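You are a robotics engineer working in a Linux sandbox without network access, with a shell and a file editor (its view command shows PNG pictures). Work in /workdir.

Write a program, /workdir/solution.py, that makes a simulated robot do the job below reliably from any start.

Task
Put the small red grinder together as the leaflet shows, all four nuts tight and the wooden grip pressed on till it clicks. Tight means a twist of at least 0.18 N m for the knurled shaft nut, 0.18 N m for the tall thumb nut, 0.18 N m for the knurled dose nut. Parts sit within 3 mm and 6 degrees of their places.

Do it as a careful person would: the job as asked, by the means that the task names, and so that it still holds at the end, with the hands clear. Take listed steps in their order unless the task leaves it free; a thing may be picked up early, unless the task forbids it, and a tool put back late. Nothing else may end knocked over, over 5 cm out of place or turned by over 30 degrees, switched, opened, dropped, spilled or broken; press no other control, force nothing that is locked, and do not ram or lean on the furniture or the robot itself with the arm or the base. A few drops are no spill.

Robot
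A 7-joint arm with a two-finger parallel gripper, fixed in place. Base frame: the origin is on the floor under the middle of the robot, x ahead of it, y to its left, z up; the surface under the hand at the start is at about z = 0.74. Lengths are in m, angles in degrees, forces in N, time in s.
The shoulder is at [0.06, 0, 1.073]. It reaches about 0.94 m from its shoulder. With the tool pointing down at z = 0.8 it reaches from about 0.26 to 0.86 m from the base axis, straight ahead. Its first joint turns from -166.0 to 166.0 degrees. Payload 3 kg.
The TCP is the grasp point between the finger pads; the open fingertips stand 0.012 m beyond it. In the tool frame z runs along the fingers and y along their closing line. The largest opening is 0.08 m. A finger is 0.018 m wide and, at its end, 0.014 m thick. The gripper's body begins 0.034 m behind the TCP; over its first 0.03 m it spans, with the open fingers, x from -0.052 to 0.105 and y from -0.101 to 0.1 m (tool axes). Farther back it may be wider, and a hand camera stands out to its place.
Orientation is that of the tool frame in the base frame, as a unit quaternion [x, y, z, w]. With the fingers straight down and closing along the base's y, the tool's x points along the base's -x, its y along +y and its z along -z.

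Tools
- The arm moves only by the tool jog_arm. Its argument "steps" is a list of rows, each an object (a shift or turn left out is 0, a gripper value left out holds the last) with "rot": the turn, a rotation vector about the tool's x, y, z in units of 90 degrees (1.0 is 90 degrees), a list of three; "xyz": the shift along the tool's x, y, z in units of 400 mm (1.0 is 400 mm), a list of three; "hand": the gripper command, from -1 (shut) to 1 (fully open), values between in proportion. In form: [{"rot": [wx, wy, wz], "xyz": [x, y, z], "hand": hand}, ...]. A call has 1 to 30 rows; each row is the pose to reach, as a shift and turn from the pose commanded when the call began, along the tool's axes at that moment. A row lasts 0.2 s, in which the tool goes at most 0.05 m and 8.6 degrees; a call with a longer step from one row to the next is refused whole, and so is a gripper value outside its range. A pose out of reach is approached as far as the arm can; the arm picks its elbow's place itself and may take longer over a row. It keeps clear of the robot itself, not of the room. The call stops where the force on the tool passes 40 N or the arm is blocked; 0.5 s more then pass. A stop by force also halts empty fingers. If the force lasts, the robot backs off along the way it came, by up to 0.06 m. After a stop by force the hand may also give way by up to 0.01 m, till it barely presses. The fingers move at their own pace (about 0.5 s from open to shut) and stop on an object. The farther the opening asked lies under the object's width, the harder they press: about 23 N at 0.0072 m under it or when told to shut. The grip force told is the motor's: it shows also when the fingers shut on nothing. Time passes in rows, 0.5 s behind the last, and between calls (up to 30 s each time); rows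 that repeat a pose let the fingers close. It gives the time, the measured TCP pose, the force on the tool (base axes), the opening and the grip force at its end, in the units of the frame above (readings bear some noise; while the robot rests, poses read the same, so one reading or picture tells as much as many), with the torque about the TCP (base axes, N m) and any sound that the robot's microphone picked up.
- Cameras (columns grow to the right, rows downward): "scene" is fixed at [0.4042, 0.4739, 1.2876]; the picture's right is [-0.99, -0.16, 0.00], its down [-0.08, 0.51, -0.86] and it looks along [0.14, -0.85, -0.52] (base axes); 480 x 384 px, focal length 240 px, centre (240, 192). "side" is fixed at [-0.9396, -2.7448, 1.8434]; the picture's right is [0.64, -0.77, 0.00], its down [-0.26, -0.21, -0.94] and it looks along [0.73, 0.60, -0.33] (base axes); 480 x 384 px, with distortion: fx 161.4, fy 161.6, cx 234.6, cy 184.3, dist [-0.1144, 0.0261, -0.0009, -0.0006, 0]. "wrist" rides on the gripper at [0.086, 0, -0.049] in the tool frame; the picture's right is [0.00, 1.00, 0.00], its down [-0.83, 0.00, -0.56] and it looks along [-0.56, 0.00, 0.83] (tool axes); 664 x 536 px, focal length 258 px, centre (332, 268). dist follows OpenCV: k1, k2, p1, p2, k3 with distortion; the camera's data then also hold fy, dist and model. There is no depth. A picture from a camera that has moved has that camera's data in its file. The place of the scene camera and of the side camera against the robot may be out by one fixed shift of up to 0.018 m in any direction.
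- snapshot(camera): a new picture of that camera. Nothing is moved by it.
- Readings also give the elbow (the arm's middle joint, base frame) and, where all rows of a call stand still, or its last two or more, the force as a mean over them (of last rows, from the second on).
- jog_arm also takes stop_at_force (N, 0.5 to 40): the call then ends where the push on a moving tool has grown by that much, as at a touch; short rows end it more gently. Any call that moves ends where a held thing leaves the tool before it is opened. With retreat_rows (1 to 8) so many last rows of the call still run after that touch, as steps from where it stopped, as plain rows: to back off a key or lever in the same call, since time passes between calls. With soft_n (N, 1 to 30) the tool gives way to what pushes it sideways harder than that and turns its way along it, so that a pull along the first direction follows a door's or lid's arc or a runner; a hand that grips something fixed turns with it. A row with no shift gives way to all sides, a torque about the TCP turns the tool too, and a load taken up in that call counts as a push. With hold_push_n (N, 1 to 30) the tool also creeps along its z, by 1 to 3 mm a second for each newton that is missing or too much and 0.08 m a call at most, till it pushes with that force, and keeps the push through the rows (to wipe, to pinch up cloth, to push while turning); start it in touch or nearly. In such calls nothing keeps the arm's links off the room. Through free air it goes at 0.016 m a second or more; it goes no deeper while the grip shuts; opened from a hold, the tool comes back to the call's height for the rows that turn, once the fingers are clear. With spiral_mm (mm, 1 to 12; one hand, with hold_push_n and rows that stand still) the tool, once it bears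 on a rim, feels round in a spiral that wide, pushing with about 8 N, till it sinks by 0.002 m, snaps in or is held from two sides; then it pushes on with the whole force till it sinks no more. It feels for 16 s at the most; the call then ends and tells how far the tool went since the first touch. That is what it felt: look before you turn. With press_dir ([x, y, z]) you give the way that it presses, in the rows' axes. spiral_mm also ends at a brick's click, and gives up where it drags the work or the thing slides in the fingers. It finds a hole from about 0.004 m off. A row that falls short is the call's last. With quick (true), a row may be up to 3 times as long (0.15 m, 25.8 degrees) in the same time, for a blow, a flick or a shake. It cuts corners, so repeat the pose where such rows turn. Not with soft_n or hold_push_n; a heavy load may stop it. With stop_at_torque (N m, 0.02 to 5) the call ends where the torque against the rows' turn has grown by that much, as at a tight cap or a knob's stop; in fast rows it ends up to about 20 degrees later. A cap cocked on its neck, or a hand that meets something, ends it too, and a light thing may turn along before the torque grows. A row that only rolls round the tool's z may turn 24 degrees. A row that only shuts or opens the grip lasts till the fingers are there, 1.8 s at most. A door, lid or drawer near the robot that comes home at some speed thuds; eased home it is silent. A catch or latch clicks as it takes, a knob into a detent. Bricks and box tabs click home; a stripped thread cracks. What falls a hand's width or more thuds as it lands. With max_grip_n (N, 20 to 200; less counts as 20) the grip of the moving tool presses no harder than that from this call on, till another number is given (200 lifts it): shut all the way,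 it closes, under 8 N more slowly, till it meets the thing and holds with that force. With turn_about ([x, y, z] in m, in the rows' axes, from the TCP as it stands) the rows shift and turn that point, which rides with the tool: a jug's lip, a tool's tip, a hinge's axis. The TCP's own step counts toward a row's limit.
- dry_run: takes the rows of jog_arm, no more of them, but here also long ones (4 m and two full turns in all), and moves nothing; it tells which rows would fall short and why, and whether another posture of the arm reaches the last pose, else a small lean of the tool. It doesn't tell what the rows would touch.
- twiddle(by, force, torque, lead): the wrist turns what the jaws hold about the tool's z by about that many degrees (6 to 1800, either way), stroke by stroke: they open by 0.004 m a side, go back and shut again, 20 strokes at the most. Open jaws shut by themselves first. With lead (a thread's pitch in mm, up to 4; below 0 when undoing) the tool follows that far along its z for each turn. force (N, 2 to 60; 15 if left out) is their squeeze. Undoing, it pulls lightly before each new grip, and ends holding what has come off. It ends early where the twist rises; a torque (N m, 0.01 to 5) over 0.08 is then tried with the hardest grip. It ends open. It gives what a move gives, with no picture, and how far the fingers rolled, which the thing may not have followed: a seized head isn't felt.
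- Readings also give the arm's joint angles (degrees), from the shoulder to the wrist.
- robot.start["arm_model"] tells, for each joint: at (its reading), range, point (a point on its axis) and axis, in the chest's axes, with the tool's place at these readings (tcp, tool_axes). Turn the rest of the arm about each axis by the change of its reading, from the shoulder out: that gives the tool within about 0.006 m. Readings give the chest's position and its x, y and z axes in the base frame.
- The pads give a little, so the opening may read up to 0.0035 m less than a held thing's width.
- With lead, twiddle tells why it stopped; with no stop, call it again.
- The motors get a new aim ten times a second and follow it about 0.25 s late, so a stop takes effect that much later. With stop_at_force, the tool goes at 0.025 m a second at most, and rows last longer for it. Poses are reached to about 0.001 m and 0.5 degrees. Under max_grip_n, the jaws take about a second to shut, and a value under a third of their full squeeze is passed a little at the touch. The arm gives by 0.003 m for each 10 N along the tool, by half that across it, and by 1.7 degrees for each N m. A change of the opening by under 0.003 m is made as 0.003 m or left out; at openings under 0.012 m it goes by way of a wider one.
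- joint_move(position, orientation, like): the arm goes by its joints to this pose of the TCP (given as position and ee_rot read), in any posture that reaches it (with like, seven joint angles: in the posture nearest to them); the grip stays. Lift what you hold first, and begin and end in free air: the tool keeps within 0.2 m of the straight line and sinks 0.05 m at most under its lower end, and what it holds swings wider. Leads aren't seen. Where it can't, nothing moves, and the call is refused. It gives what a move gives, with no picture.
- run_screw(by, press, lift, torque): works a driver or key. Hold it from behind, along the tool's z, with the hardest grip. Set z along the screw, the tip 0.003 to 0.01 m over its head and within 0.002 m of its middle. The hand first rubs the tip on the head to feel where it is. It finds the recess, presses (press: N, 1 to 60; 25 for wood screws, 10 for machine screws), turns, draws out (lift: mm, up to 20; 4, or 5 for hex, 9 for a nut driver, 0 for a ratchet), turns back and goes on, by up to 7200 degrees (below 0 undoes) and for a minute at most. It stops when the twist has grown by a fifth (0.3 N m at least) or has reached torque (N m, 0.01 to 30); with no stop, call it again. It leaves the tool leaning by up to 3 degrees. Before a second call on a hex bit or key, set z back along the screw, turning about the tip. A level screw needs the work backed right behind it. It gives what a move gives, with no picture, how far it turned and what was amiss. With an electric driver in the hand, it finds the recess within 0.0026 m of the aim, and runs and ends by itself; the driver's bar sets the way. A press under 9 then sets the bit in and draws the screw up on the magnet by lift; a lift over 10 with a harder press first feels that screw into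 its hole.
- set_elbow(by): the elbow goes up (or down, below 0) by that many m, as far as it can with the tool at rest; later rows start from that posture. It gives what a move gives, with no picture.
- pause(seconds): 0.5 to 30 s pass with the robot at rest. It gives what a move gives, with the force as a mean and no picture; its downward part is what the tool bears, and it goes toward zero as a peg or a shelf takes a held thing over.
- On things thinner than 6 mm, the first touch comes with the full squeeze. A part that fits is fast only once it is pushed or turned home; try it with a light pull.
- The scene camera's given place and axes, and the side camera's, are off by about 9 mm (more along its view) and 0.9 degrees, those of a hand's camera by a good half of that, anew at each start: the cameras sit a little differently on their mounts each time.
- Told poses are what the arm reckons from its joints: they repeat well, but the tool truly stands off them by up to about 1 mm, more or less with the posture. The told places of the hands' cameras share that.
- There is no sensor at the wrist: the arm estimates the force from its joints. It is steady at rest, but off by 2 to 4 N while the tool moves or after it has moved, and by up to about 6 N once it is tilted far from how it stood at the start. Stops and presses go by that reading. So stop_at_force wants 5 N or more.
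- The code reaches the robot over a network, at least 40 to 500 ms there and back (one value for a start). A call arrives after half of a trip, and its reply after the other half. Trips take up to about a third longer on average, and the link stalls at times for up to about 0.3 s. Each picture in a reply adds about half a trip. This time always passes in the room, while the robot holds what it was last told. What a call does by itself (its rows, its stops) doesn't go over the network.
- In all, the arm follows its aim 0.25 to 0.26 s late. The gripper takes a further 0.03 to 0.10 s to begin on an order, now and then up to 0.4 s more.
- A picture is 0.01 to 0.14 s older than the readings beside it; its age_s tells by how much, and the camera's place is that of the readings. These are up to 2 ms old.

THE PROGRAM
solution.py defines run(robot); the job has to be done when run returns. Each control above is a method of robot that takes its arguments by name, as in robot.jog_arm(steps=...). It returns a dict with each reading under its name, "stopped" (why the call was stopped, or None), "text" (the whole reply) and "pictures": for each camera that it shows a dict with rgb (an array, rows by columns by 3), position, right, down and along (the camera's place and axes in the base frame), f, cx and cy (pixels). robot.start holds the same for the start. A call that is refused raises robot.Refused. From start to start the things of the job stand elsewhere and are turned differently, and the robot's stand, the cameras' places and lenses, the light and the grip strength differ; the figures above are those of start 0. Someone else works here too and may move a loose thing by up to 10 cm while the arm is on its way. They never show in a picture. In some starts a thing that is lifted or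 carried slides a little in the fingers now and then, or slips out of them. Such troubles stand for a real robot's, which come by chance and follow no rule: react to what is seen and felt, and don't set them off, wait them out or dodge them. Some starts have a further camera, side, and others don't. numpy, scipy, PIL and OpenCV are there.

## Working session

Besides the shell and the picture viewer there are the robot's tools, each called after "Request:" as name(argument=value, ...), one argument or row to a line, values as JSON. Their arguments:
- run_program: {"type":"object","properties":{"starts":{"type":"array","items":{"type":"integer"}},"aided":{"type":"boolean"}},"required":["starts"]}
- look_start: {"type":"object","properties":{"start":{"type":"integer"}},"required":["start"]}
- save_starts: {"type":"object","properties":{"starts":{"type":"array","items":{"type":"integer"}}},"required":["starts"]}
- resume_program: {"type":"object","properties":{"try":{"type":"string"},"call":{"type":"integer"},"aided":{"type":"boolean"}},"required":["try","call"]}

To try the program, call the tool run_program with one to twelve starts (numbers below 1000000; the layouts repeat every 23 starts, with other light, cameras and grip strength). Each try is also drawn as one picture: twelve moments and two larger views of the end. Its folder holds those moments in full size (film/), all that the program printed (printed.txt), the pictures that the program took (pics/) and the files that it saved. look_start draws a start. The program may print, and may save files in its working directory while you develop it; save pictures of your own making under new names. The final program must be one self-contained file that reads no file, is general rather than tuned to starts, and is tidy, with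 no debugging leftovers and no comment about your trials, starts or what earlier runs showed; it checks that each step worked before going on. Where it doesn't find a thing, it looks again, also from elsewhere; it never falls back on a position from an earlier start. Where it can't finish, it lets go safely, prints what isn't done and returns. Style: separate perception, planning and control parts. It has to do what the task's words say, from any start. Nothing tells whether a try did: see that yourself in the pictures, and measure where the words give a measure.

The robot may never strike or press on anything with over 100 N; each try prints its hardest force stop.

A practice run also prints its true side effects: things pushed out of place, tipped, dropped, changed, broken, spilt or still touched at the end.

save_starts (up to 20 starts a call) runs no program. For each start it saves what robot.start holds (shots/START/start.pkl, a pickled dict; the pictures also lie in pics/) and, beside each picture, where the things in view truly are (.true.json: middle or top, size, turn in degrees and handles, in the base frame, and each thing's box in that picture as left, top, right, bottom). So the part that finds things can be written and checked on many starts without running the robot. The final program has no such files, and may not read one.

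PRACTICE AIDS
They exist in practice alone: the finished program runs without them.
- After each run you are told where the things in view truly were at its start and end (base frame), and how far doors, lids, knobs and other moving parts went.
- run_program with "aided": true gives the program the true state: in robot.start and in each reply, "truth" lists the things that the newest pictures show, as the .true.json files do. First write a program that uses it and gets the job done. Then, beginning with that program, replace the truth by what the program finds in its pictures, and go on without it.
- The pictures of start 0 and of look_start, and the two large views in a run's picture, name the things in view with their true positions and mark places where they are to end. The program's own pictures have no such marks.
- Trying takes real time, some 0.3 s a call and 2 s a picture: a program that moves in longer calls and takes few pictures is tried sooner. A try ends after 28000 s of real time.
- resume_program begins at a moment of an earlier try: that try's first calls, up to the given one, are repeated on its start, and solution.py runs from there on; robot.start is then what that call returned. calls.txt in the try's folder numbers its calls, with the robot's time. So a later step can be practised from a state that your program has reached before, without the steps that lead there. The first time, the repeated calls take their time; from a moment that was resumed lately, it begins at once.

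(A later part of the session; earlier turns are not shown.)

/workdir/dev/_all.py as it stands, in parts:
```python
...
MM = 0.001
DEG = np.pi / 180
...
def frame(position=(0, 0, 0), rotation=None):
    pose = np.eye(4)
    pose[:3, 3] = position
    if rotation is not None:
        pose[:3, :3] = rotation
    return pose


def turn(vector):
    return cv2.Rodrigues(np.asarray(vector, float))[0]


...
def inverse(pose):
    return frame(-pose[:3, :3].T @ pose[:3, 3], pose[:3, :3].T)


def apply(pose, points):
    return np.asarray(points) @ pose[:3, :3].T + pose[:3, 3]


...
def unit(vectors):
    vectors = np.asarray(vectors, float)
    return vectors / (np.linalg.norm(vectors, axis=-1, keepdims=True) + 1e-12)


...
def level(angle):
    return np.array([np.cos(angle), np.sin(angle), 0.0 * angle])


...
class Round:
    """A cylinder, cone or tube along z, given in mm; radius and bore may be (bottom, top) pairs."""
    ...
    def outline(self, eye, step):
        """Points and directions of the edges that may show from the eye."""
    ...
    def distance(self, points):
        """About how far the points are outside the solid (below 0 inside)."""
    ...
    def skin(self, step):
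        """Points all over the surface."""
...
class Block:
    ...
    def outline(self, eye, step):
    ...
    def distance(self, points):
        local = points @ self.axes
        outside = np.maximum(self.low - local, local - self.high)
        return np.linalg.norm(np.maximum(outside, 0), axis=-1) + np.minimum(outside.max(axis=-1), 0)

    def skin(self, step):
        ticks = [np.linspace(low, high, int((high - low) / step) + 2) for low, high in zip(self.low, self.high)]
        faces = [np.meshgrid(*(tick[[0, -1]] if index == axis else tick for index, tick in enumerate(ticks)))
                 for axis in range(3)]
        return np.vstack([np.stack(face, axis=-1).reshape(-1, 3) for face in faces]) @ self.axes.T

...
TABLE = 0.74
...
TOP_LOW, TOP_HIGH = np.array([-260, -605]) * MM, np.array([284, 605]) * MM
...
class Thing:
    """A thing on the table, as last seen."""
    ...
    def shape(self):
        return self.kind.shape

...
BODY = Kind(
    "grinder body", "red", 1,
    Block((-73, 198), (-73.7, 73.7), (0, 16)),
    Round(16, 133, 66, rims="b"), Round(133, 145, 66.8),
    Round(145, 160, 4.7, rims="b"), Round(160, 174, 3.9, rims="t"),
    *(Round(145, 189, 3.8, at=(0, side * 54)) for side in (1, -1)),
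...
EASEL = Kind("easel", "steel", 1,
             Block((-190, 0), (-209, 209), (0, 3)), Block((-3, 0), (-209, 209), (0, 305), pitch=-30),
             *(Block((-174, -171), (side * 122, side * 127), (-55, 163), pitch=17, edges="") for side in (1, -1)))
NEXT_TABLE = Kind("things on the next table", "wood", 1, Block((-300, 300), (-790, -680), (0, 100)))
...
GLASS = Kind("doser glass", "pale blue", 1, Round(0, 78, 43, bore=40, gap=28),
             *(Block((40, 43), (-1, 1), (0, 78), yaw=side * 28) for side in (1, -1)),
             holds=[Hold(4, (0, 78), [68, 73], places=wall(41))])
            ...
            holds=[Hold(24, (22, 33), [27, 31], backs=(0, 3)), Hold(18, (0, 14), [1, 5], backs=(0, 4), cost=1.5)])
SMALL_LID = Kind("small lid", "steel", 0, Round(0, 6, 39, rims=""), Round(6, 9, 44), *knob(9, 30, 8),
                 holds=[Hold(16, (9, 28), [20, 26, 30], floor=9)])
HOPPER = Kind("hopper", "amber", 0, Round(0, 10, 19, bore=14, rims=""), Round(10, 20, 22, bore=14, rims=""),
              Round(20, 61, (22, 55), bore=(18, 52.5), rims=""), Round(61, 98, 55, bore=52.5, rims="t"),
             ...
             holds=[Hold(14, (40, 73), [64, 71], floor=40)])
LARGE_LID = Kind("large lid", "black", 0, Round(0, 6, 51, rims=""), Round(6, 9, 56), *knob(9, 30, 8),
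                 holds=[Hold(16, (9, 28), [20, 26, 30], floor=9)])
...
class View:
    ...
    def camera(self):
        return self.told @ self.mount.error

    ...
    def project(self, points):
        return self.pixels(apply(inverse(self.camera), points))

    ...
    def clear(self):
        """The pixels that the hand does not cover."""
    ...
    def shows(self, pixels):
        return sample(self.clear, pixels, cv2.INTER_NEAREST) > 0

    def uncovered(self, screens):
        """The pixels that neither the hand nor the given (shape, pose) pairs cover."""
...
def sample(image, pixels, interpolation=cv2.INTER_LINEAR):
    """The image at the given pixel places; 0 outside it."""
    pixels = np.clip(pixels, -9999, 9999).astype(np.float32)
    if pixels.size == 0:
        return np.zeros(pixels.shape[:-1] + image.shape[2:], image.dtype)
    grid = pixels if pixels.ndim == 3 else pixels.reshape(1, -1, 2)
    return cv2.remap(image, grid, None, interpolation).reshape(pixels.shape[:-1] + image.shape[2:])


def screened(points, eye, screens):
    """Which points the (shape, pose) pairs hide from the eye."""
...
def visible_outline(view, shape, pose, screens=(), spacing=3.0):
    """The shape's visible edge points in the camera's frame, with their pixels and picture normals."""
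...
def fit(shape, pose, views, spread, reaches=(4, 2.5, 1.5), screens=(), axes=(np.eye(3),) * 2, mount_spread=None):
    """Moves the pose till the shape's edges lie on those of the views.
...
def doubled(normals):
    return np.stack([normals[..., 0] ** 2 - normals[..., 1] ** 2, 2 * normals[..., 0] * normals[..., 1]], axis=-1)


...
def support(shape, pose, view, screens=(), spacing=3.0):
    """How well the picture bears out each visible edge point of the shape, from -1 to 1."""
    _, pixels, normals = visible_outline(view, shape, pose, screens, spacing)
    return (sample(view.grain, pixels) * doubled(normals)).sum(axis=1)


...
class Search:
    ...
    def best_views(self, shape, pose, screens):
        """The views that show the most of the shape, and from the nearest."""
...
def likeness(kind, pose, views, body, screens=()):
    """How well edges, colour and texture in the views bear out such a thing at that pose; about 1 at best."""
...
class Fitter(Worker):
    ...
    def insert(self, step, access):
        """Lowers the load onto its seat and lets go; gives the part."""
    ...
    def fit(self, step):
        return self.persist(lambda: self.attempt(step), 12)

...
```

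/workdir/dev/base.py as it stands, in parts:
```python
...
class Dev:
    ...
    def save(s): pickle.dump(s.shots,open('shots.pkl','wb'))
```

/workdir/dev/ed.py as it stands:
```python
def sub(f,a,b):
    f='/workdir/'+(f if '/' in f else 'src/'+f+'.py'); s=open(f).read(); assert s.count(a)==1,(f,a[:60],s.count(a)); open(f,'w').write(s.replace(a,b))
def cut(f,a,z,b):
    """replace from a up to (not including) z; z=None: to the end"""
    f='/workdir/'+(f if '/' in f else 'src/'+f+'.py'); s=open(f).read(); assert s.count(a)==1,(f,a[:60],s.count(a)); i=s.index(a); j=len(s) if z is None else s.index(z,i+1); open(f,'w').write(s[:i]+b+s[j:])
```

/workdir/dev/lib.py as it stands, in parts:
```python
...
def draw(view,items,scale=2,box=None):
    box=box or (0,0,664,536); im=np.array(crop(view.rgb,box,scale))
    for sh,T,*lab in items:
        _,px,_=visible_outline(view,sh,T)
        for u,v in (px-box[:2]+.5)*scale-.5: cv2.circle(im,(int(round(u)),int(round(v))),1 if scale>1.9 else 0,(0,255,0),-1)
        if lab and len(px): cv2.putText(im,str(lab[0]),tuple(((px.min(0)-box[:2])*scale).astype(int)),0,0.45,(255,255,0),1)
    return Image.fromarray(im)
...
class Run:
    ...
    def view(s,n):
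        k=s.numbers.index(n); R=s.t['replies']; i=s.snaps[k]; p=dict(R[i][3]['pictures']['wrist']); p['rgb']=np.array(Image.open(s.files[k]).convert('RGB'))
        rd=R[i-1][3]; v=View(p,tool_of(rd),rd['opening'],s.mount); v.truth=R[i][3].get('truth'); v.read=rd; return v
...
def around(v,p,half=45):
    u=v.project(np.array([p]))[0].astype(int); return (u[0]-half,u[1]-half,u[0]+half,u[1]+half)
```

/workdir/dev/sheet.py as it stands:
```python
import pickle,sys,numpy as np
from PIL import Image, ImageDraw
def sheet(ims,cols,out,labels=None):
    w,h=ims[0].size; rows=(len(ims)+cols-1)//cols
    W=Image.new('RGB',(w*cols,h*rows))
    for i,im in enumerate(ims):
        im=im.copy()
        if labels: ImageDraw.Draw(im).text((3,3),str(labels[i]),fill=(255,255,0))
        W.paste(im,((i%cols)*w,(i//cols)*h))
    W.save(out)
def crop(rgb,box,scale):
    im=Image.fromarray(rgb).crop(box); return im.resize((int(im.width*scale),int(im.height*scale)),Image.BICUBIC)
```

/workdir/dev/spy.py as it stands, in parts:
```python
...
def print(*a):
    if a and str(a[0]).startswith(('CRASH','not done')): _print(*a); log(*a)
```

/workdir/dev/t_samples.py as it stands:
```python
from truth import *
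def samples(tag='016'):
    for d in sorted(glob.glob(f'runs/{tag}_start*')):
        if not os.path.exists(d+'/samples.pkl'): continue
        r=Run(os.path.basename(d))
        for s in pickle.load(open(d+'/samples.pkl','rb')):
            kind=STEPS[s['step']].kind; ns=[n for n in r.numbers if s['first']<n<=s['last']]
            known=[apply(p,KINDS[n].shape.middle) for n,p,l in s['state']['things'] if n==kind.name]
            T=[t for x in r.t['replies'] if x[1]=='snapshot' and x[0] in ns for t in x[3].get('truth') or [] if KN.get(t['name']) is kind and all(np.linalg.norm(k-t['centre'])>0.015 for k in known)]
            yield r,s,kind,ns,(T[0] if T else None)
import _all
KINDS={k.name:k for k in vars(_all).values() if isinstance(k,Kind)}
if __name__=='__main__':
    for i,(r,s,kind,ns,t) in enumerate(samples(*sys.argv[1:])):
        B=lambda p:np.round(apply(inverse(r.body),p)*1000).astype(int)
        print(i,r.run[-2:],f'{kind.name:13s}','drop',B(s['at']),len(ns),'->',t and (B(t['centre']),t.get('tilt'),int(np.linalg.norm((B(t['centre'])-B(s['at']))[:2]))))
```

```bash
cd /workdir && cat dev/lib.py dev/spy.py dev/build.py dev/truth.py; ls dev runs
```

```text
import sys,glob,pickle,time,json,os
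sys.path[:0]=['dev']
_src=''.join(open(f).read() for f in sorted(glob.glob('src/*.py')))
open('dev/_all.py','w').write(_src)
from _all import *
from sheet import *
np.set_printoptions(precision=3,suppress=True,linewidth=160)
def tool_of(r): return frame(r['position'],Rotation.from_quat(r['ee_rot']).as_matrix())
def draw(view,items,scale=2,box=None):
    box=box or (0,0,664,536); im=np.array(crop(view.rgb,box,scale))
    for sh,T,*lab in items:
        _,px,_=visible_outline(view,sh,T)
        for u,v in (px-box[:2]+.5)*scale-.5: cv2.circle(im,(int(round(u)),int(round(v))),1 if scale>1.9 else 0,(0,255,0),-1)
        if lab and len(px): cv2.putText(im,str(lab[0]),tuple(((px.min(0)-box[:2])*scale).astype(int)),0,0.45,(255,255,0),1)
    return Image.fromarray(im)
def load(k,run='007'):
    d=pickle.load(open(f'runs/{run}_start{k}/shots.pkl','rb')); m=Mount(); vs=[]
    for p in d['shots']:
        v=View(p,tool_of(p['read']),p['read']['opening'],m); v.tag=p['tag']; v.truth=p.get('truth'); v.read=p['read']; vs.append(v)
    m.error=d['error']; return d,vs
class Run:
    def __init__(s,run):
        s.run=run; s.t=pickle.load(open(f'runs/{run}/trace.pkl','rb')); s.states=s.t['states']
        st=s.states[min(k for k in s.states if k!='end')] if len(s.states)>1 else s.states['end']
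        s.mount=Mount(); s.mount.samples,s.mount.told,s.mount.error=st['mount']; s.body=st['things'][0][1]
        R=s.t['replies']; s.snaps=[i for i,r in enumerate(R) if r[1]=='snapshot']; s.files=sorted(glob.glob(f'runs/{run}/pics/*_wrist.png'),key=lambda f:int(os.path.basename(f).split('_')[0]))[-len(s.snaps):]
        s.numbers=[R[i][0] for i in s.snaps]
    def view(s,n):
        k=s.numbers.index(n); R=s.t['replies']; i=s.snaps[k]; p=dict(R[i][3]['pictures']['wrist']); p['rgb']=np.array(Image.open(s.files[k]).convert('RGB'))
        rd=R[i-1][3]; v=View(p,tool_of(rd),rd['opening'],s.mount); v.truth=R[i][3].get('truth'); v.read=rd; return v
    def bench(s,step):
        S=s.states[step]; K={k.name:k for k in globals().values() if isinstance(k,Kind)}
        b=Bench(S['things'][0][1]); b.things+=[Thing(K[n],p,l) for n,p,l in S['things'][1:]]; b.fitted={s:b.things[i] for s,i in zip(STEPS,S['fitted'])}; b.missing=[K[n] for n in S['missing']]
        return b
    def chain(s): return Chain(s.t['first'])
def around(v,p,half=45):
    u=v.project(np.array([p]))[0].astype(int); return (u[0]-half,u[1]-half,u[0]+half,u[1]+half)
# ---- development harness (never part of the final file) ----
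import pickle,time,traceback,sys as _sys
np.set_printoptions(precision=1,suppress=True,linewidth=200)
LOG=[]; LOADS=[]; REPLIES=[]; STATES={}; F=None
def log(*a):
    LOG.append(' '.join(map(str,a)))
def B(p): return apply(inverse(F.bench.body.pose),p)*1000 if F.bench else np.array(p)*1000
def lean_of(T): return np.degrees(np.arccos(np.clip(abs(T[2,2]),0,1)))
_SKIP=('time','position','ee_rot','force','ft_torque','opening','grasp_force','joint angles','elbow','chest position','chest axes',"joints allow a turn about the tool's z of",'mean force','stops so far','truth')
class Spy:
    def __init__(s,r,n=0): s.r=r; s.start=r.start; s.Refused=r.Refused; s.n=n; s.truth=None
    def __getattr__(s,name):
        def f(**kw):
            s.n+=1
            try: rep=getattr(s.r,name)(**kw)
            except s.r.Refused as e: log(f'  #{s.n} {name} REFUSED {e}'); REPLIES.append((s.n,name,kw,str(e))); raise
            keep={k:v for k,v in rep.items() if k!='pictures'}
            keep['pictures']={c:{k:v for k,v in p.items() if k!='rgb'} for c,p in (rep.get('pictures') or {}).items()}
            REPLIES.append((s.n,name,kw,keep))
            if name=='snapshot':
                s.truth=rep.get('truth'); log(f'  #{s.n} snap')
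            elif name!='pause':
                T=frame(rep['position'],Rotation.from_quat(rep['ee_rot']).as_matrix())
                extra=[x[:150] for x in rep['text'].split('\n') if x.split(':')[0] not in _SKIP]
                args={k:(len(v) if k=='steps' else round(v,2) if isinstance(v,float) else v) for k,v in kw.items() if k not in ('press_dir','position','orientation','like')}
                hand=kw.get('steps',[{}])[0].get('hand')
                log(f"  #{s.n} {name[:4]}{list(args.values())}{'' if hand is None else ' h%.0f'%((hand+1)*40)} t{rep['time']:.0f} {B(T[:3,3])} l{lean_of(T):.0f} F{np.array(rep['force'])} o{rep['opening']*1000:.1f} g{rep['grasp_force']:.0f} q{np.round(rep['joint angles']).astype(int)}",*extra)
            return rep
        return f
def _wrap(owner,name,before=None,after=None):
    orig=owner[name] if isinstance(owner,dict) else getattr(owner,name)
    def f(*a,**k):
        note=before(*a,**k) if before else None
        t=time.process_time(); r=orig(*a,**k)
        if after: after(r,note,time.process_time()-t,*a,**k)
        return r
    if isinstance(owner,dict): owner[name]=f
    else: setattr(owner,name,f)
def _diff(a,b,R=np.eye(3)): return f"d{R.T@(b[:3,3]-a[:3,3])*1000} r{R.T@turn_vector(b@inverse(a))/DEG}"
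def _acc(a):
    T=a.thing.pose@a.grasp; return f"c{a.cost:.1f} lean{lean_of(T):.0f} w{a.width*1000:.0f} o{a.opening*1000:.0f}{'B' if a.open_way else ''}{'S' if a.held_way else ''} at{B(a.thing.middle)} q{np.degrees(a.joints).round().astype(int)}"
def _truth(kind,p):
    names={'spring':'coil spring','shaft nut':'knurled shaft nut','thumb nut':'tall thumb nut','sweeper':'doser sweeper','dose nut':'knurled dose nut','wooden grip':'wooden lever grip','small lid':'small doser lid','hopper':'amber hopper','large lid':'large hopper lid'}
    c=[t for t in F.arm.robot.truth or [] if t['name']==names.get(kind.name,kind.name)]
    if not c: return ''
    t=min(c,key=lambda t:np.linalg.norm(t['centre']-p))
    if np.linalg.norm(t['centre']-p)>0.06: return ''
    return f"TRUTH off{B(t['centre'])-B(p)} tilt{t.get('tilt')} yaw{t['yaw']-90-heading(F.bench.body.pose[:3,0])/DEG:.0f}"
_lk=[0]
_wrap(globals(),'likeness',None,lambda r,n,t,*a,**k:_lk.__setitem__(0,r))
_ms=[0]
_wrap(globals(),'mean_support',None,lambda r,n,t,*a,**k:_ms.append(r))
def _mid(L,v): return apply(v.tool@L.pose,L.shape.middle[2]*Z)
_wrap(Load,'__init__',None,lambda r,n,t,L,kind,pose,v:log(f" grip {kind.name} s{mean_support(L.shape,L.pose,[v.from_tool()]):.2f} n{len(L.imprint.edges[0])} o{v.opening*1000:.1f}",_diff(pose,L.pose),_truth(kind,_mid(L,v))) or LOADS.append((F.arm.robot.n,kind.name,pose,L.pose)))
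_wrap(Load,'track',lambda L,v:L.pose,lambda r,n,t,L,v:log(f" track s{r:.2f}",'SLID '+_diff(n,L.pose) if n is not L.pose else '',_truth(L.kind,_mid(L,v))))
def _trav(r,n,t,f,goal,joints):
    q=f.arm.joints; c=f.room.crowding(f.arm.chain.links(np.array([q,joints])))
    if c[0]>c[1]+1 or abs(q-joints).max()>45*DEG: log(' posture',np.degrees(q).round().astype(int),'planned',np.degrees(joints).round().astype(int),'crowding',c)
_wrap(Worker,'travel',None,_trav)
_wrap(Bench,'calibrate',None,lambda r,n,t,b,v:log(f" calib s{r:.2f} n{len(v)} body",b.body.pose[:3,3]*1000,heading(b.body.pose[:3,0])/DEG,'mount',v[0].mount.error[:3,3]*1000,turn_vector(v[0].mount.error)/DEG))
_wrap(Bench,'search',lambda b,*a:list(b.things),lambda r,n,t,b,v,least,about=None:log(f" search {least} {t:.0f}s found",[f"{x.kind.name}{B(x.middle).round().astype(int)}" for x in b.things if x not in n],'missing',[k.name for k in b.missing]))
_wrap(Bench,'confirm',lambda b,th,v:th.pose,lambda r,n,t,b,th,v:log(f" confirm {th.kind.name} {r} s{_lk[0]:.2f} n{len(v)}",_diff(n,th.pose),_truth(th.kind,apply(th.pose,th.shape.middle[2]*Z))) if r is not None and (len(v)>2 or not r or _lk[0]<.45 or apart(n,th.pose)[0]>3*MM) else None)
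_wrap(Bench,'sighted_body',None,lambda r,n,t,b,*a:log(" body",_diff(b.body.pose,r,r[:3,:3])) if apart(b.body.pose,r)[0]>1.2*MM else None)
_wrap(Bench,'inspect',lambda b,p,*a:(p.pose,len(_ms)),lambda r,n,t,b,p,v,rise:log(f" inspect {p.kind.name} s{max(_ms[n[1]:]):.2f}",_diff(n[0],p.pose,b.body.pose[:3,:3]),_truth(p.kind,apply(p.pose,p.shape.middle[2]*Z))))
_wrap(Planner,'transfer',None,lambda r,n,t,*a:log(f" plan {t:.0f}s",r[0] and f"{r[0].pick.thing.kind.name} {'direct' if r[1] else 'ASIDE'} {r[0].cost:.1f} [{_acc(r[0].pick)}] -> [{_acc(r[0].place)}]"))
def _pack(t): return t.kind.name,t.pose,t.loose
def _state():
    b=F.bench; return dict(n=F.arm.robot.n,things=[_pack(t) for t in b.things],fitted=[b.things.index(t) for t in b.fitted.values()],missing=[k.name for k in b.missing],aim=F.arm.aim,mount=(F.arm.mount.samples[-9:],F.arm.mount.told,F.arm.mount.error),first=FIRST)
def _step(f,step):
    i=STEPS.index(step); STATES[i]=_state(); log(f"== step {i} {step.kind.name} (call {F.arm.robot.n})"); _save()
    if i>=globals().get('STOP',99): raise SystemExit
_wrap(Fitter,'fit',_step)
_wrap(Fitter,'still_sits',lambda f,s:log('== step 19 recheck',s.kind.name))
_init=Setback.__init__
_sb=[0]
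def _setback(s,*a):
    log(' SETBACK',*a); _init(s,*a); _sb[0]+=1
    if _sb[0]>globals().get('MAXSB',12) or F.arm.robot.n>1700: log('ABORT'); raise SystemExit
Setback.__init__=_setback
def _save():
    open('log.txt','w').write('\n'.join(LOG)+'\n'); pickle.dump(dict(replies=REPLIES,states=STATES,first=FIRST,loads=LOADS),open('trace.pkl','wb'))
def _restore(F,S):
    K={k.name:k for k in globals().values() if isinstance(k,Kind)}
    b=F.bench=Bench(S['things'][0][1]); b.surveyed=True; b.things+=[Thing(K[n],p,l) for n,p,l in S['things'][1:]]; b.fitted={s:b.things[i] for s,i in zip(STEPS,S['fitted'])}; b.missing=[K[n] for n in S['missing']]
    F.arm.aim=S['aim']; F.arm.mount.samples,F.arm.mount.told,F.arm.mount.error=S['mount']
def run(robot):
    global F,FIRST
    S=globals().get('RESUME'); spy=Spy(robot,S['n'] if S else 0)
    FIRST=S['first'] if S else {k:v for k,v in robot.start.items() if k!='pictures'}
    try:
        if S:
            spy.start=dict(FIRST,pictures=robot.start.get('pictures') or {'wrist':dict(f=258,cx=332,cy=268,rgb=np.zeros((536,664,3)),right=X,down=Y,along=Z,position=Z)}); F=Fitter(spy); _restore(F,S); spy.pause(seconds=0.5); F.arm.reading=REPLIES[-1][3]
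            if 'experiment' in globals(): experiment(F)
            else:
                F.explore=lambda:True; F.fetch_early=lambda:True; fit0=F.fit; F.fit=lambda step:fit0(step) if STEPS.index(step)>=S['step'] else True
                [print('not done',s.kind.name) for s in F.assemble()[:1]]
        else:
            F=Fitter(spy); [print('not done',s.kind.name) for s in F.assemble()[:1]]
    except SystemExit: pass
    except Exception: log(traceback.format_exc()); print('CRASH',traceback.format_exc()[-200:])
    try: STATES['end']=_state()
    except Exception: pass
    log('hardest',[r[3].get('stops so far') for r in REPLIES if isinstance(r[3],dict) and 'stops so far' in r[3]][-1:]); _save()

_print=print
def print(*a):
    if a and str(a[0]).startswith(('CRASH','not done')): _print(*a); log(*a)
"""build.py [spy] [stop=N] [resume=RUN:STEP] [extra.py]"""
import sys,glob,pickle,base64
src=''.join(open(f).read() for f in sorted(glob.glob('src/*.py')))
for a in sys.argv[1:]:
    if a=='spy': src+='\n\n'+open('dev/spy.py').read()
    elif a.startswith('stop='): src+=f'\nSTOP={a[5:]}\n'
    elif a.startswith('resume='):
        run,step=a[7:].split(':'); S=pickle.load(open(f'runs/{run}/trace.pkl','rb'))['states'][step if step=='end' else int(step)]; S['step']=99 if step=='end' else int(step)
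        src+=f'\nimport base64\nRESUME=pickle.loads(base64.b64decode({base64.b64encode(pickle.dumps(S))!r}))\n'; print('resume call',S['n'])
    else: src+='\n\n'+open(a).read()
compile(src,'solution.py','exec')
open('solution.py','w').write(src); print(len(src.splitlines()),'lines')
from lib import *
def truths(vs):
    out=[]
    for v in vs:
        for t in v.truth or []:
            if t['name'] in KN and not any(o['name']==t['name'] and np.linalg.norm(np.subtract(o['centre'],t['centre']))<0.012 for o in out): out.append(t)
    return out
KN={'burr carrier':CARRIER,'burr ring':RING,'coil spring':SPRING,'burr housing':HOUSING,'amber hopper':HOPPER,'finger guard':GUARD,'large hopper lid':LARGE_LID,'doser star':STAR,'dose plate':PLATE,'doser sweeper':SWEEPER,'doser glass':GLASS,'small doser lid':SMALL_LID,'grounds tray':TRAY,'knurled shaft nut':SHAFT_NUT,'tall thumb nut':THUMB_NUT,'knurled dose nut':DOSE_NUT,'wooden lever grip':GRIP}
def tpose(t):
    K=KN[t['name']]; R=turn(Z*(t['yaw']+(90 if K is GLASS else -90))*DEG)
    return K,frame(np.array(t['centre'])-R@K.shape.middle,R)
dev:
_all.py
arm0.py
ba.py
base.py
body0.pkl
build.py
dims.py
drops.py
e1.py
e2.py
e3.py
e4.py
ed.py
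fit_body.py
fit_fing.py
fit_fix.py
fit_parts.py
found0.pkl
found1.pkl
found10.pkl
found11.pkl
found2.pkl
found3.pkl
found4.pkl
found5.pkl
found6.pkl
found7.pkl
found8.pkl
found9.pkl
inject.py
lg.sh
lib.py
refit.py
sb.sh
sheet.py
spy.py
st.py
t.py
t_body.py
t_cal.py
t_chain.py
t_comp.py
t_false.py
t_find.py
t_map.py
t_ortho.py
t_plan.py
t_samples.py
t_sheet.py
t_track.py
tri.py
truth.py

runs:
002_start1
003_start0
004_start0
005_start0
006_start0
007_start0
007_start1
007_start10
007_start11
007_start2
007_start3
007_start4
007_start5
007_start6
007_start7
007_start8
007_start9
008_start11
009_start11
010_start11
011_start11
012_start11
013_start11
014_start0
014_start1
014_start2
014_start3
014_start4
014_start5
014_start6
014_start7
015_start23
015_start25
015_start27
015_start28
015_start29
015_start30
015_start31
015_start32
015_start33
015_start34
016_start46
016_start47
016_start48
016_start49
016_start50
016_start51
016_start52
016_start53
016_start54
016_start55
016_start56
016_start57
```

```bash
cd /workdir && cat dev/sheet.py && cat > dev/t_show.py <<'E'
from t_samples import *
S=list(samples())
ims=[]
for i in map(int,sys.argv[1:]):
    r,s,kind,ns,t=S[i]; vs=[r.view(n) for n in ns]; c=np.array(t['centre'])
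    ok=[v for v in vs if v.shows(v.project(c[None]))[0] and not screened(c[None],v.camera[:3,3],[(BODY.shape,r.body)])[0]]
    ok.sort(key=lambda v:np.linalg.norm(v.camera[:3,3]-c))
    for v in (ok+ok+ok+vs)[:3]:
        h=int(max(22,1.5*kind.shape.span*258/np.linalg.norm(v.camera[:3,3]-c))); ims.append(crop(v.rgb,around(v,c,h),1).resize((200,200),Image.BICUBIC))
sheet(ims,6).save('v/a.png')
E
python3 dev/t_show.py 5 9 16 18 24 41 27 29 30 32 12 44
```

```text
import pickle,sys,numpy as np
from PIL import Image, ImageDraw
def sheet(ims,cols,out,labels=None):
    w,h=ims[0].size; rows=(len(ims)+cols-1)//cols
    W=Image.new('RGB',(w*cols,h*rows))
    for i,im in enumerate(ims):
        im=im.copy()
        if labels: ImageDraw.Draw(im).text((3,3),str(labels[i]),fill=(255,255,0))
        W.paste(im,((i%cols)*w,(i//cols)*h))
    W.save(out)
def crop(rgb,box,scale):
    im=Image.fromarray(rgb).crop(box); return im.resize((int(im.width*scale),int(im.height*scale)),Image.BICUBIC)Traceback (most recent call last):
  File "/workdir/dev/t_show.py", line 10, in <module>
    sheet(ims,6).save('v/a.png')
    ~~~~~^^^^^^^
TypeError: sheet() missing 1 required positional argument: 'out'
```

```bash
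cd /workdir && sed -i "s|sheet(ims,6).save('v/a.png')|sheet(ims,6,'v/a.png')|" dev/t_show.py && python3 dev/t_show.py 5 9 16 18 24 41 27 29 30 32 12 44
```

```text
(no output)
```

View /workdir/v/a.png

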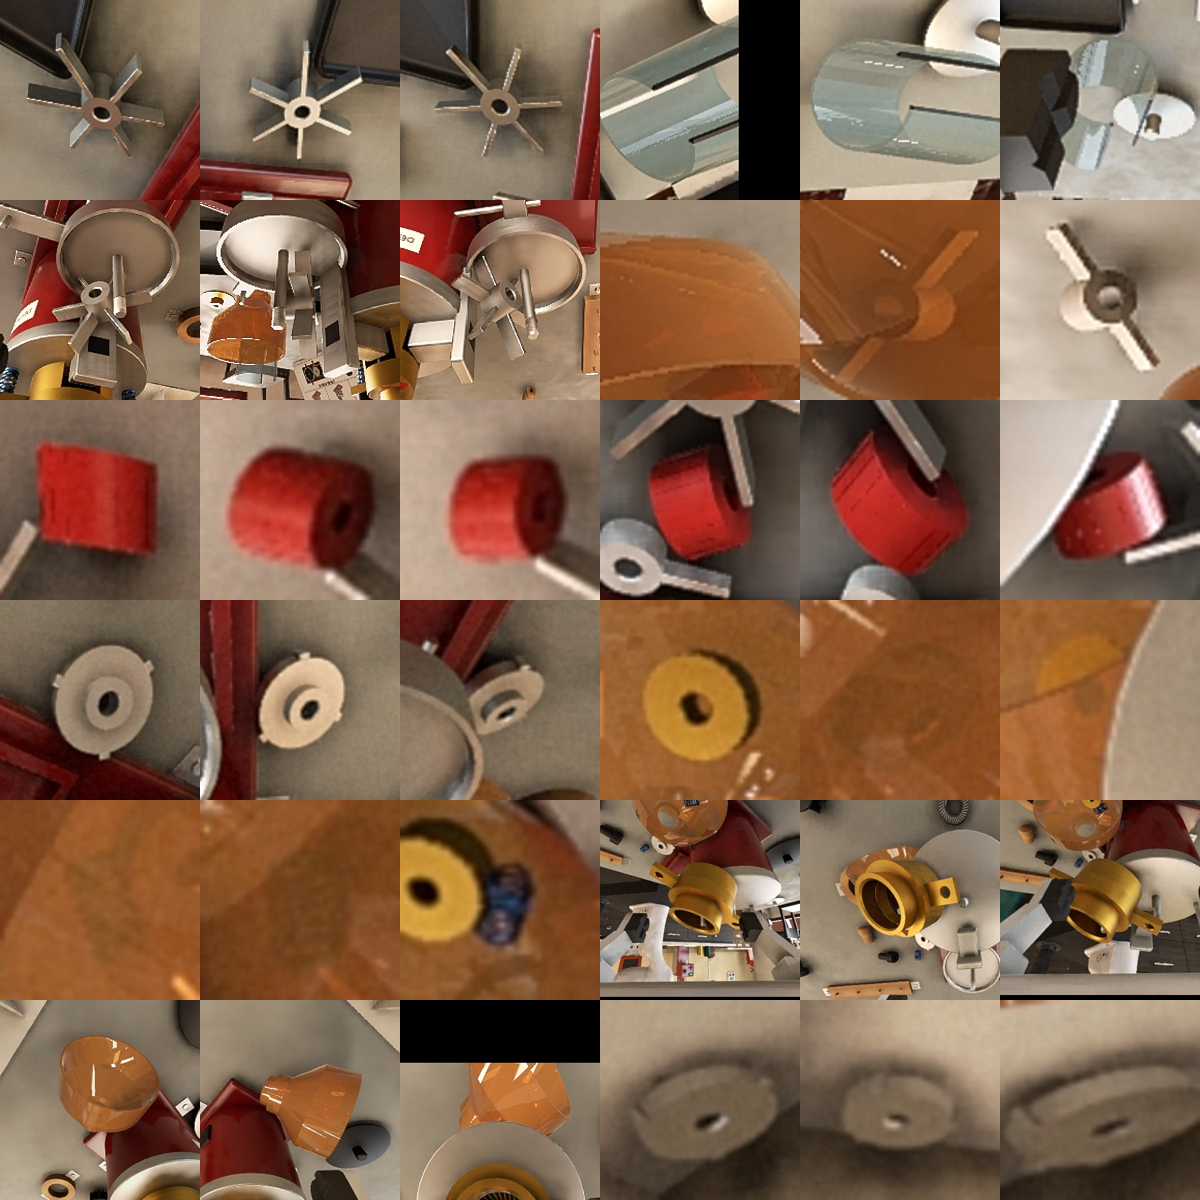

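```bash
cd /workdir && cp -r src /tmp/src_ctx8 && cat > src/d_gone.py <<'E'

def directions(step):
    """Slopes and headings of directions that lie about a step apart all over the sphere."""
    return [(slope, azimuth) for slope in np.linspace(0, np.pi, round(np.pi / step) + 1) for azimuth in
            np.linspace(0, 2 * np.pi, max(1, round(2 * np.pi * np.sin(slope) / step)), endpoint=False)]


@functools.lru_cache(maxsize=None)
def aspects(kind):
    """Rotations for all the ways in which a thing can lie; sides to see it from, and its outline from each."""
    spins = np.arange(0, 360 / kind.folds, 20) * DEG if kind.folds else [0]
    rotations = np.array([turn(Z * azimuth) @ turn(Y * slope) @ turn(Z * spin)
                          for slope, azimuth in directions(15 * DEG) for spin in spins])
    sides = np.array([np.sin(slope) * level(azimuth) + np.cos(slope) * Z for slope, azimuth in directions(12 * DEG)])
    shape, outlines = kind.shape, []
    for side in sides:
        points, ways = shape.outline(shape.middle + 0.25 * side, shape.span / 16)
        outlines.append(np.array([points - shape.middle, ways])[:, np.linspace(0, len(points) - 1, 64).astype(int)])
    return rotations, sides, np.array(outlines)


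class Rummage(Search):
    """Looks for a thing that has fallen, and may lie any way up and on or against anything."""

    def __init__(self, body, views, kind, known):
        super().__init__(body, views)
        self.kind = kind
        self.known = [thing for thing in known if thing.kind is not NEXT_TABLE]
        self.screens = [(thing.shape, thing.pose) for thing in self.known
                        if thing.shape.high[2] > 25 * MM and thing.kind is not GLASS]

    @functools.lru_cache(maxsize=32)
    def unexplained(self, view):
        """The picture's edges, less those of the known things."""
        explained = 1 - view.uncovered([(thing.shape, thing.pose) for thing in self.known if thing.loose or thing.kind is EASEL])
        for thing in self.known:
            others = [screen for screen in self.screens if screen[1] is not thing.pose]
            explained[tuple(np.round(visible_outline(view, thing.shape, thing.pose, others, 1.5)[1]).astype(int).T[::-1])] = 1
        return np.linalg.norm(view.grain, axis=2) * (1 - cv2.dilate(explained, np.ones((5, 5))))

    def perches(self):
        """Points at which its middle may be: a little over the table or over a known thing."""
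        span = self.kind.shape.span
        step = max(span / 5, 5 * MM)
        cells = np.mgrid[TOP_LOW[0]:TOP_HIGH[0]:step, TOP_LOW[1]:TOP_HIGH[1]:step, 0:1].reshape(3, -1).T
        floors = np.vstack([apply(self.body, cells)] + [apply(thing.pose, thing.shape.skin(step))
                                                        for thing in self.known if thing.kind is not EASEL])
        points = np.vstack([floors + share * span * Z for share in (0.3, 0.7)])
        points = points[np.unique(np.round(points / step), axis=0, return_index=True)[1]]
        return points[BODY.shape.distance(apply(inverse(self.body), points)) > 2 * MM]

    def traces(self, count):
        """The places about which the views show the most of its colour and of unexplained edges."""
        points, span = self.perches(), self.kind.shape.span
        sums, weights = np.zeros((2, len(points)))
        for view in self.views:
            tint = cv2.dilate(view.tint(self.kind.tint, self.body), np.ones((3, 3))) / np.float32(255)
            summed = cv2.integral(np.maximum(0, self.unexplained(view) - 0.3) * tint)
            pixels, size = view.project(points), span * view.focal / np.linalg.norm(points - view.camera[:3, 3], axis=1)
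            seen = view.shows(pixels)
            seen[seen] = ~screened(points[seen], view.camera[:3, 3], self.screens)
            for share in (0.45, 0.85):
                (left, top), (right, bottom) = (np.clip(pixels[seen] + 1 + side * share * size[seen, None], 0,
                                                        view.clear.shape[::-1]).astype(int).T for side in (-1, 1))
                inside = summed[bottom, right] - summed[bottom, left] - summed[top, right] + summed[top, left]
                sums[seen] += np.sqrt(np.maximum(inside, 0)) / share / span
            weights[seen] += size[seen] / span
        scores, places = sums / (weights + 800), []
        for _ in range(count):
            places.append(points[scores.argmax()])
            scores[np.linalg.norm(points - places[-1], axis=1) < max(span, 20 * MM)] = 0
        return places

    def guesses(self, middle, views):
        """Poses near a place that the views bear out, the best first, no two alike."""
        shape, (rotations, sides, outlines) = self.kind.shape, aspects(self.kind)
        step = max(shape.span / 9, 2.5 * MM)
        places = middle + step * np.array(list(itertools.product(range(-3, 4), repeat=3)))
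        scores = np.zeros((len(places), len(rotations)))
        for view in views:
            eye = view.camera[:3, 3] - middle
            points, ways = (outlines[(eye @ rotations @ sides.T).argmax(axis=1)] @ rotations.transpose(0, 2, 1)[:, None]).swapaxes(0, 1)
            pixels = view.project(middle + points)
            along = np.float32(doubled(unit(view.project(middle + points + 1e-4 * ways) - pixels)))
            hidden = screened(middle + points[:, ::4].reshape(-1, 3), view.camera[:3, 3], self.screens)
            along *= ~hidden.reshape(len(points), -1, 1).repeat(4, axis=1)
            grain = cv2.GaussianBlur(view.grain * view.clear[..., None], (0, 0), 0.55 * step * view.focal / np.linalg.norm(eye))
            for row, shift in zip(scores, view.project(places) - view.project(middle)):
                row -= np.einsum("ijk,ijk->i", sample(grain, np.float32(pixels + shift)), along)
        depths = (rotations[:, 2] @ (shape.skin(shape.span / 5) - shape.middle).T).min(axis=1)
        scores[places[:, 2:] + depths < TABLE - step - 0.1 * shape.span] = -np.inf
        for _ in range(6):
            place, best = np.unravel_index(scores.argmax(), scores.shape)
            yield frame(places[place] - rotations[best] @ shape.middle, rotations[best])
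            scores[:, np.einsum("ijk,jk->i", rotations, rotations[best]) > 2.8] = -np.inf

    def match(self, place):
        """The score and pose of the best match about a place."""
        shape, found = self.kind.shape, [(0.0, None)]
        views = self.best_views(shape, frame(place - shape.middle), self.screens)
        for pose in self.guesses(place, views) if views else ():
            spread = np.r_[[shape.span / 8] * 3, 8 * DEG, 8 * DEG, 8 * DEG * bool(self.kind.folds)]
            pose = fit(shape, pose, views, spread, (5, 4, 3, 2.5, 2, 1.5), self.screens, (np.eye(3), pose[:3, :3]))
            if self.rests(pose):
                found.append((likeness(self.kind, pose, views, self.body, self.screens), pose))
        return max(found, key=lambda entry: entry[0])

    def rests(self, pose):
        """Whether at that pose it would touch the table or a known thing, and reach into none."""
        points = apply(pose, self.kind.shape.skin(3 * MM))
        gaps = np.min([points[:, 2] - TABLE] + [thing.shape.distance(apply(inverse(thing.pose), points)) for thing in self.known], axis=0)
        return gaps.min() < 4 * MM and np.mean(gaps < -2 * MM) < 0.05 and np.mean(gaps < 0.7 * MM) < 0.5
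E
python3 - <<'E'
import sys; sys.path.insert(0,'dev')
from ed import *
sub('c_view','''    grid = pixels if pixels.ndim == 3 else pixels.reshape(1, -1, 2)
    return cv2.remap(image, grid, None, interpolation).reshape(pixels.shape[:-1] + image.shape[2:])''',
'''    grids = [pixels] if pixels.ndim == 3 else np.array_split(pixels[None], 1 + len(pixels) // 30000, axis=1)
    values = np.hstack([cv2.remap(image, grid, None, interpolation) for grid in grids])
    return values.reshape(pixels.shape[:-1] + image.shape[2:])''')
E
cat > dev/t_rum.py <<'E'
from t_samples import *
S=list(samples()); ims=[]
ids=[int(a) for a in sys.argv[1:]] or range(len(S))
for i in ids:
    r,s,kind,ns,t=S[i]; vs=[r.view(n) for n in ns]
    known=[Thing(KINDS[n],p,l) for n,p,l in s['state']['things']]
    B=lambda p:np.round(apply(inverse(r.body),p)*1000).astype(int)
    t0=time.time(); R=Rummage(r.body,vs,kind,known); pl=R.traces(6); t1=time.time()
    ms=[R.match(p) for p in pl]; t2=time.time()
    d=[int(np.linalg.norm(p-t['centre'])*1000) for p in pl] if t else []
    k=int(np.argmax([m[0] for m in ms])); sc,pose=ms[k]
    mid=apply(pose,kind.shape.middle) if pose is not None else pl[0]
    print(i,f'{kind.name[-8:]:8s} {t1-t0:.0f}+{t2-t1:.0f}s','near',(int(np.argmin(d)),min(d)) if d else '','s',[int(m[0]*100) for m in ms],B(mid),pose is not None and int(np.degrees(np.arccos(pose[2,2]))),'| T',t and (B(t['centre']),t.get('tilt')),flush=True)
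    if pose is not None:
        v=R.best_views(kind.shape,pose,R.screens)[0]; h=int(max(22,1.5*kind.shape.span*258/np.linalg.norm(v.camera[:3,3]-mid)))
        im=draw(v,[(kind.shape,pose)],150/(2*h),around(v,mid,h)).resize((150,150)); ImageDraw.Draw(im).text((2,2),f'{i} {sc:.2f}',fill=(255,255,0)); ims.append(im)
sheet(ims,8,f'v/rum{ids[0]}.png')
E
python3 dev/t_rum.py 5 8 9 11 12 16 17 21 23 24 27 32
```

```text
5 ser star 1+8s near (0, 11) s [63, 0, 42, 29, 51, 27] [144 125  13] 164 | T (array([144, 125,  12]), 165)
8 dose nut 2+3s near (0, 9) s [105, 26, 47, 0, 0, 0] [87 89  9] 179 | T (array([86, 89,  9]), 0)
9 er glass 1+20s near (0, 23) s [79, 8, 38, 22, 11, 7] [162 302  42] 90 | T (array([164, 303,  41]), 90)
11 mall lid 1+4s near (1, 21) s [23, 85, 24, 15, 18, 14] [ 51 117   5] 172 | T (array([ 50, 118,  20]), 7)Traceback (most recent call last):
  File "/workdir/dev/t_rum.py", line 9, in <module>
    ms=[R.match(p) for p in pl]; t2=time.time()
        ~~~~~~~^^^
  File "/workdir/dev/_all.py", line 1063, in match
    for pose in self.guesses(place, views) if views else ():
                ^^^^^^^^^^^^^^^^^^^^^^^^^^^^^^^^^^^^^^^^^^^
  File "/workdir/dev/_all.py", line 1038, in guesses
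    shape, (rotations, sides, outlines) = self.kind.shape, aspects(self.kind)
                                                           ~~~~~~~^^^^^^^^^^^
  File "/workdir/dev/_all.py", line 980, in aspects
    outlines.append(np.array([points - shape.middle, ways])[:, np.linspace(0, len(points) - 1, 64).astype(int)])
                    ~~~~~~~~~~~~~~~~~~~~~~~~~~~~~~~~~~~~~~~^^^^^^^^^^^^^^^^^^^^^^^^^^^^^^^^^^^^^^^^^^^^^^^^^^^^
IndexError: index 0 is out of bounds for axis 1 with size 0
```

```bash
cd /workdir && python3 - <<'E'
import sys; sys.path.insert(0,'dev')
from ed import *
sub('b_kit','Round(0, 6, 39, rims="")','Round(0, 6, 39, rims="b")')
sub('b_kit','Round(0, 6, 51, rims="")','Round(0, 6, 51, rims="b")')
sub('b_kit','Round(0, 10, 19, bore=14, rims="")','Round(0, 10, 19, bore=14, rims="b")')
sub('d_gone','''                found.append((likeness(self.kind, pose, views, self.body, self.screens), pose))
        return max(found, key=lambda entry: entry[0])
''','''                edges = sum(support(shape, pose, view, self.screens).sum() for view in views)
                found.append((likeness(self.kind, pose, views, self.body, self.screens), pose, edges))
        return max(found, key=lambda entry: entry[0] * entry[2])[:2]
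''')
sub('d_gone','[(0.0, None)]','[(0.0, None, 0)]')
E
(python3 dev/t_rum.py $(seq 0 30) > /tmp/r1.txt 2>&1 &) ; python3 dev/t_rum.py $(seq 31 62) > /tmp/r2.txt 2>&1; sleep 20; cat /tmp/r1.txt /tmp/r2.txt | sed 's/array//; s/  */ /g'
```

```text
0 carrier 2+10s near s [19, 14, 28, 0, 29, 0] [270 -91 17] 127 | T None
1 urr ring 2+4s near s [59, 54, 51, 37, 15, 33] [ -92 -495 13] 154 | T None
2 haft nut 2+2s near s [71, 29, 41, 7, 27, 0] [-122 -108 11] 10 | T None
3 spring 2+3s near s [54, 29, 12, 0, 21, 6] [ 29 -215 8] 101 | T None
4 housing 1+24s near s [46, 0, 4, 0, 4, 17] [-106 -148 25] 4 | T None
5 ser star 1+9s near (0, 11) s [63, 0, 42, 29, 51, 27] [144 125 13] 164 | T (([144, 125, 12]), 165)
6 se plate 2+3s near (1, 998) s [0, 0, 0, 0, 0, 0] [ 13 -5 210] 137 | T (([ 455, -166, -712]), 60)
7 sweeper 2+13s near (1, 9) s [39, 68, 48, 43, 22, 34] [ -3 250 6] 1 | T (([ -3, 250, 6]), 0)
8 dose nut 3+3s near (0, 9) s [105, 26, 47, 0, 0, 0] [87 89 9] 179 | T (([86, 89, 9]), 0)
9 er glass 1+23s near (0, 23) s [79, 8, 38, 22, 11, 7] [162 302 42] 90 | T (([164, 303, 41]), 90)
10 den grip 3+3s near s [82, 25, 11, 0, 0, 29] [ 130 -107 10] 80 | T None
11 mall lid 1+5s near (1, 21) s [0, 81, 30, 11, 15, 23] [ 51 118 20] 7 | T (([ 50, 118, 20]), 7)
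12 hopper 1+6s near (0, 26) s [26, 21, 21, 0, 7, 1] [-137 35 45] 17 | T (([-113, 7, 41]), 61)
13 er guard 1+4s near (0, 21) s [82, 0, 8, 0, 13, 5] [ 34 -133 37] 0 | T (([ 34, -133, 38]), 0)
14 arge lid 1+5s near (0, 42) s [30, 4, 5, 17, 2, 0] [ 76 184 10] 160 | T (([ 81, 193, 20]), 7)
15 nds tray 1+13s near (0, 45) s [46, 33, 27, 28, 0, 7] [204 206 18] 14 | T (([223, 206, 8]), 0)
16 ser star 1+8s near (0, 13) s [27, 63, 21, 16, 29, 35] [ 22 60 246] 90 | T (([ 93, 7, 133]), 90)
17 se plate 1+3s near (0, 7) s [90, 0, 0, 6, 0, 0] [230 183 17] 18 | T (([230, 183, 16]), 19)
18 sweeper 2+13s near (0, 8) s [65, 22, 37, 33, 36, 28] [113 323 11] 88 | T (([112, 322, 11]), 90)
19 dose nut 3+3s near s [85, 0, 0, 26, 0, 0] [55 93 13] 89 | T None
20 er glass 1+26s near (0, 20) s [106, 0, 9, 20, 1, 4] [ 52 121 39] 179 | T (([ 53, 122, 39]), 0)
21 ser star 1+8s near (0, 10) s [66, 23, 36, 22, 9, 28] [ 55 189 11] 175 | T (([ 57, 189, 11]), 177)
22 se plate 1+3s near (0, 11) s [104, 0, 0, 6, 0, 0] [ 57 109 8] 1 | T (([ 57, 108, 7]), 0)
23 sweeper 2+13s near (1, 19) s [0, 48, 26, 25, 26, 18] [ 35 136 22] 23 | T (([ 33, 132, 8]), 169)
24 dose nut 2+3s near (0, 3) s [97, 0, 0, 12, 0, 0] [102 219 13] 91 | T (([103, 218, 13]), 90)
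25 er glass 1+23s near (0, 29) s [91, 28, 0, 27, 12, 20] [108 192 44] 90 | T (([109, 191, 41]), 90)
26 den grip 2+3s near s [79, 31, 0, 1, 0, 0] [ 171 -131 11] 82 | T None
27 carrier 2+11s near (0, 9) s [75, 45, 22, 20, 37, 23] [ 83 -98 16] 19 | T (([ 83, -98, 16]), 19)
28 urr ring 2+3s near (0, 8) s [79, 26, 26, 14, 0, 21] [-138 -9 5] 0 | T (([-137, -9, 4]), 0)
29 haft nut 3+2s near (1, 11) s [79, 83, 34, 21, 29, 45] [ -41 -114 11] 156 | T (([ -44, -111, 14]), 14)
30 spring 2+3s near (4, 116) s [2, 1, 1, 1, 1, 2] [-152 -25 7] 106 | T (([-32, -95, 20]), 99)
31 spring 2+3s near (0, 5) s [67, 59, 3, 29, 1, 2] [ 125 -127 6] 98 | T (([ 125, -127, 7]), 90)
32 housing 1+23s near (0, 11) s [33, 7, 0, 3, 4, 0] [ -7 -64 162] 28 | T (([ -7, -64, 164]), 22)
33 carrier 2+11s near s [45, 39, 84, 15, 23, 16] [ 162 -111 8] 179 | T None
34 haft nut 3+3s near s [111, 0, 7, 1, 1, 3] [ 0 -117 7] 1 | T None
35 spring 3+3s near s [63, 30, 0, 4, 0, 0] [ 38 -113 8] 80 | T None
36 spring 3+3s near s [91, 66, 24, 23, 4, 0] [ 28 -153 12] 179 | T None
37 housing 1+25s near s [0, 11, 10, 20, 0, 5] [-168 191 33] 124 | T None
38 ser star 1+9s near s [66, 0, 34, 19, 22, 25] [ 58 159 10] 179 | T None
39 se plate 2+4s near s [118, 0, 0, 0, 0, 29] [165 123 7] 0 | T None
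40 sweeper 2+12s near s [0, 22, 43, 40, 26, 33] [50 84 16] 118 | T None
41 dose nut 3+3s near (0, 8) s [85, 86, 0, 0, 0, 25] [ 56 127 13] 92 | T (([ 56, 127, 13]), 90)
42 er glass 1+25s near (0, 939) s [11, 0, 2, 0, 0, 0] [ 79 150 50] 50 | T (([ 647, 325, -695]), 90)
43 den grip 3+4s near s [53, 32, 1, 1, 1, 1] [ 89 185 15] 115 | T None
44 carrier 2+10s near (5, 654) s [27, 52, 10, 42, 26, 0] [ 262 -470 23] 48 | T (([-373, -56, 10]), 180)
45 urr ring 2+3s near (0, 10) s [71, 48, 18, 0, 7, 28] [ 13 -121 9] 4 | T (([ 13, -121, 6]), 4)
46 haft nut 2+3s near (0, 3) s [87, 42, 24, 39, 22, 15] [ 17 -122 17] 146 | T (([ 18, -123, 17]), 34)
47 spring 2+3s near (0, 2) s [78, 44, 13, 9, 5, 6] [-60 -86 13] 179 | T (([-59, -88, 11]), 0)
48 housing 1+22s near (0, 25) s [25, 4, 42, 9, 5, 37] [ -36 -301 37] 81 | T (([ 1, -64, 164]), 23)
49 ser star 1+7s near (1, 21) s [19, 25, 37, 29, 24, 23] [274 324 22] 44 | T (([ 16, -7, 207]), 0)
50 se plate 2+3s near (0, 10) s [99, 15, 0, 37, 0, 0] [162 285 7] 0 | T (([162, 285, 7]), 0)
51 dose nut 3+3s near (0, 10) s [115, 115, 0, 53, 0, 0] [47 97 9] 1 | T (([48, 97, 9]), 0)
52 er glass 1+18s near (3, 1350) s [1, 0, 0, 0, 14, 0] [-34 513 47] 74 | T (([1156, -50, -699]), 90)
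53 ser star 1+8s near s [32, 23, 30, 49, 23, 26] [ 222 -533 13] 166 | T None
54 se plate 1+3s near s [103, 0, 0, 0, 7, 0] [-114 111 7] 0 | T None
55 sweeper 2+13s near s [58, 28, 28, 54, 43, 41] [ 6 182 6] 1 | T None
56 dose nut 2+3s near s [0, 0, 0, 0, 0, 0] [125 -39 35] 81 | T None
57 er glass 1+24s near s [47, 5, 4, 11, 2, 5] [ 83 172 40] 177 | T None
58 den grip 2+3s near s [0, 62, 0, 0, 0, 0] [ 85 -9 111] 81 | T None
59 haft nut 2+3s near s [88, 33, 10, 0, 48, 17] [ 211 -208 17] 0 | T None
60 spring 2+3s near s [64, 0, 0, 0, 0, 6] [-32 -42 152] 83 | T None
61 spring 2+3s near s [58, 78, 0, 22, 0, 1] [-32 -43 152] 88 | T None
62 housing 1+20s near s [87, 5, 1, 0, 9, 0] [ 25 -162 36] 90 | T None
```

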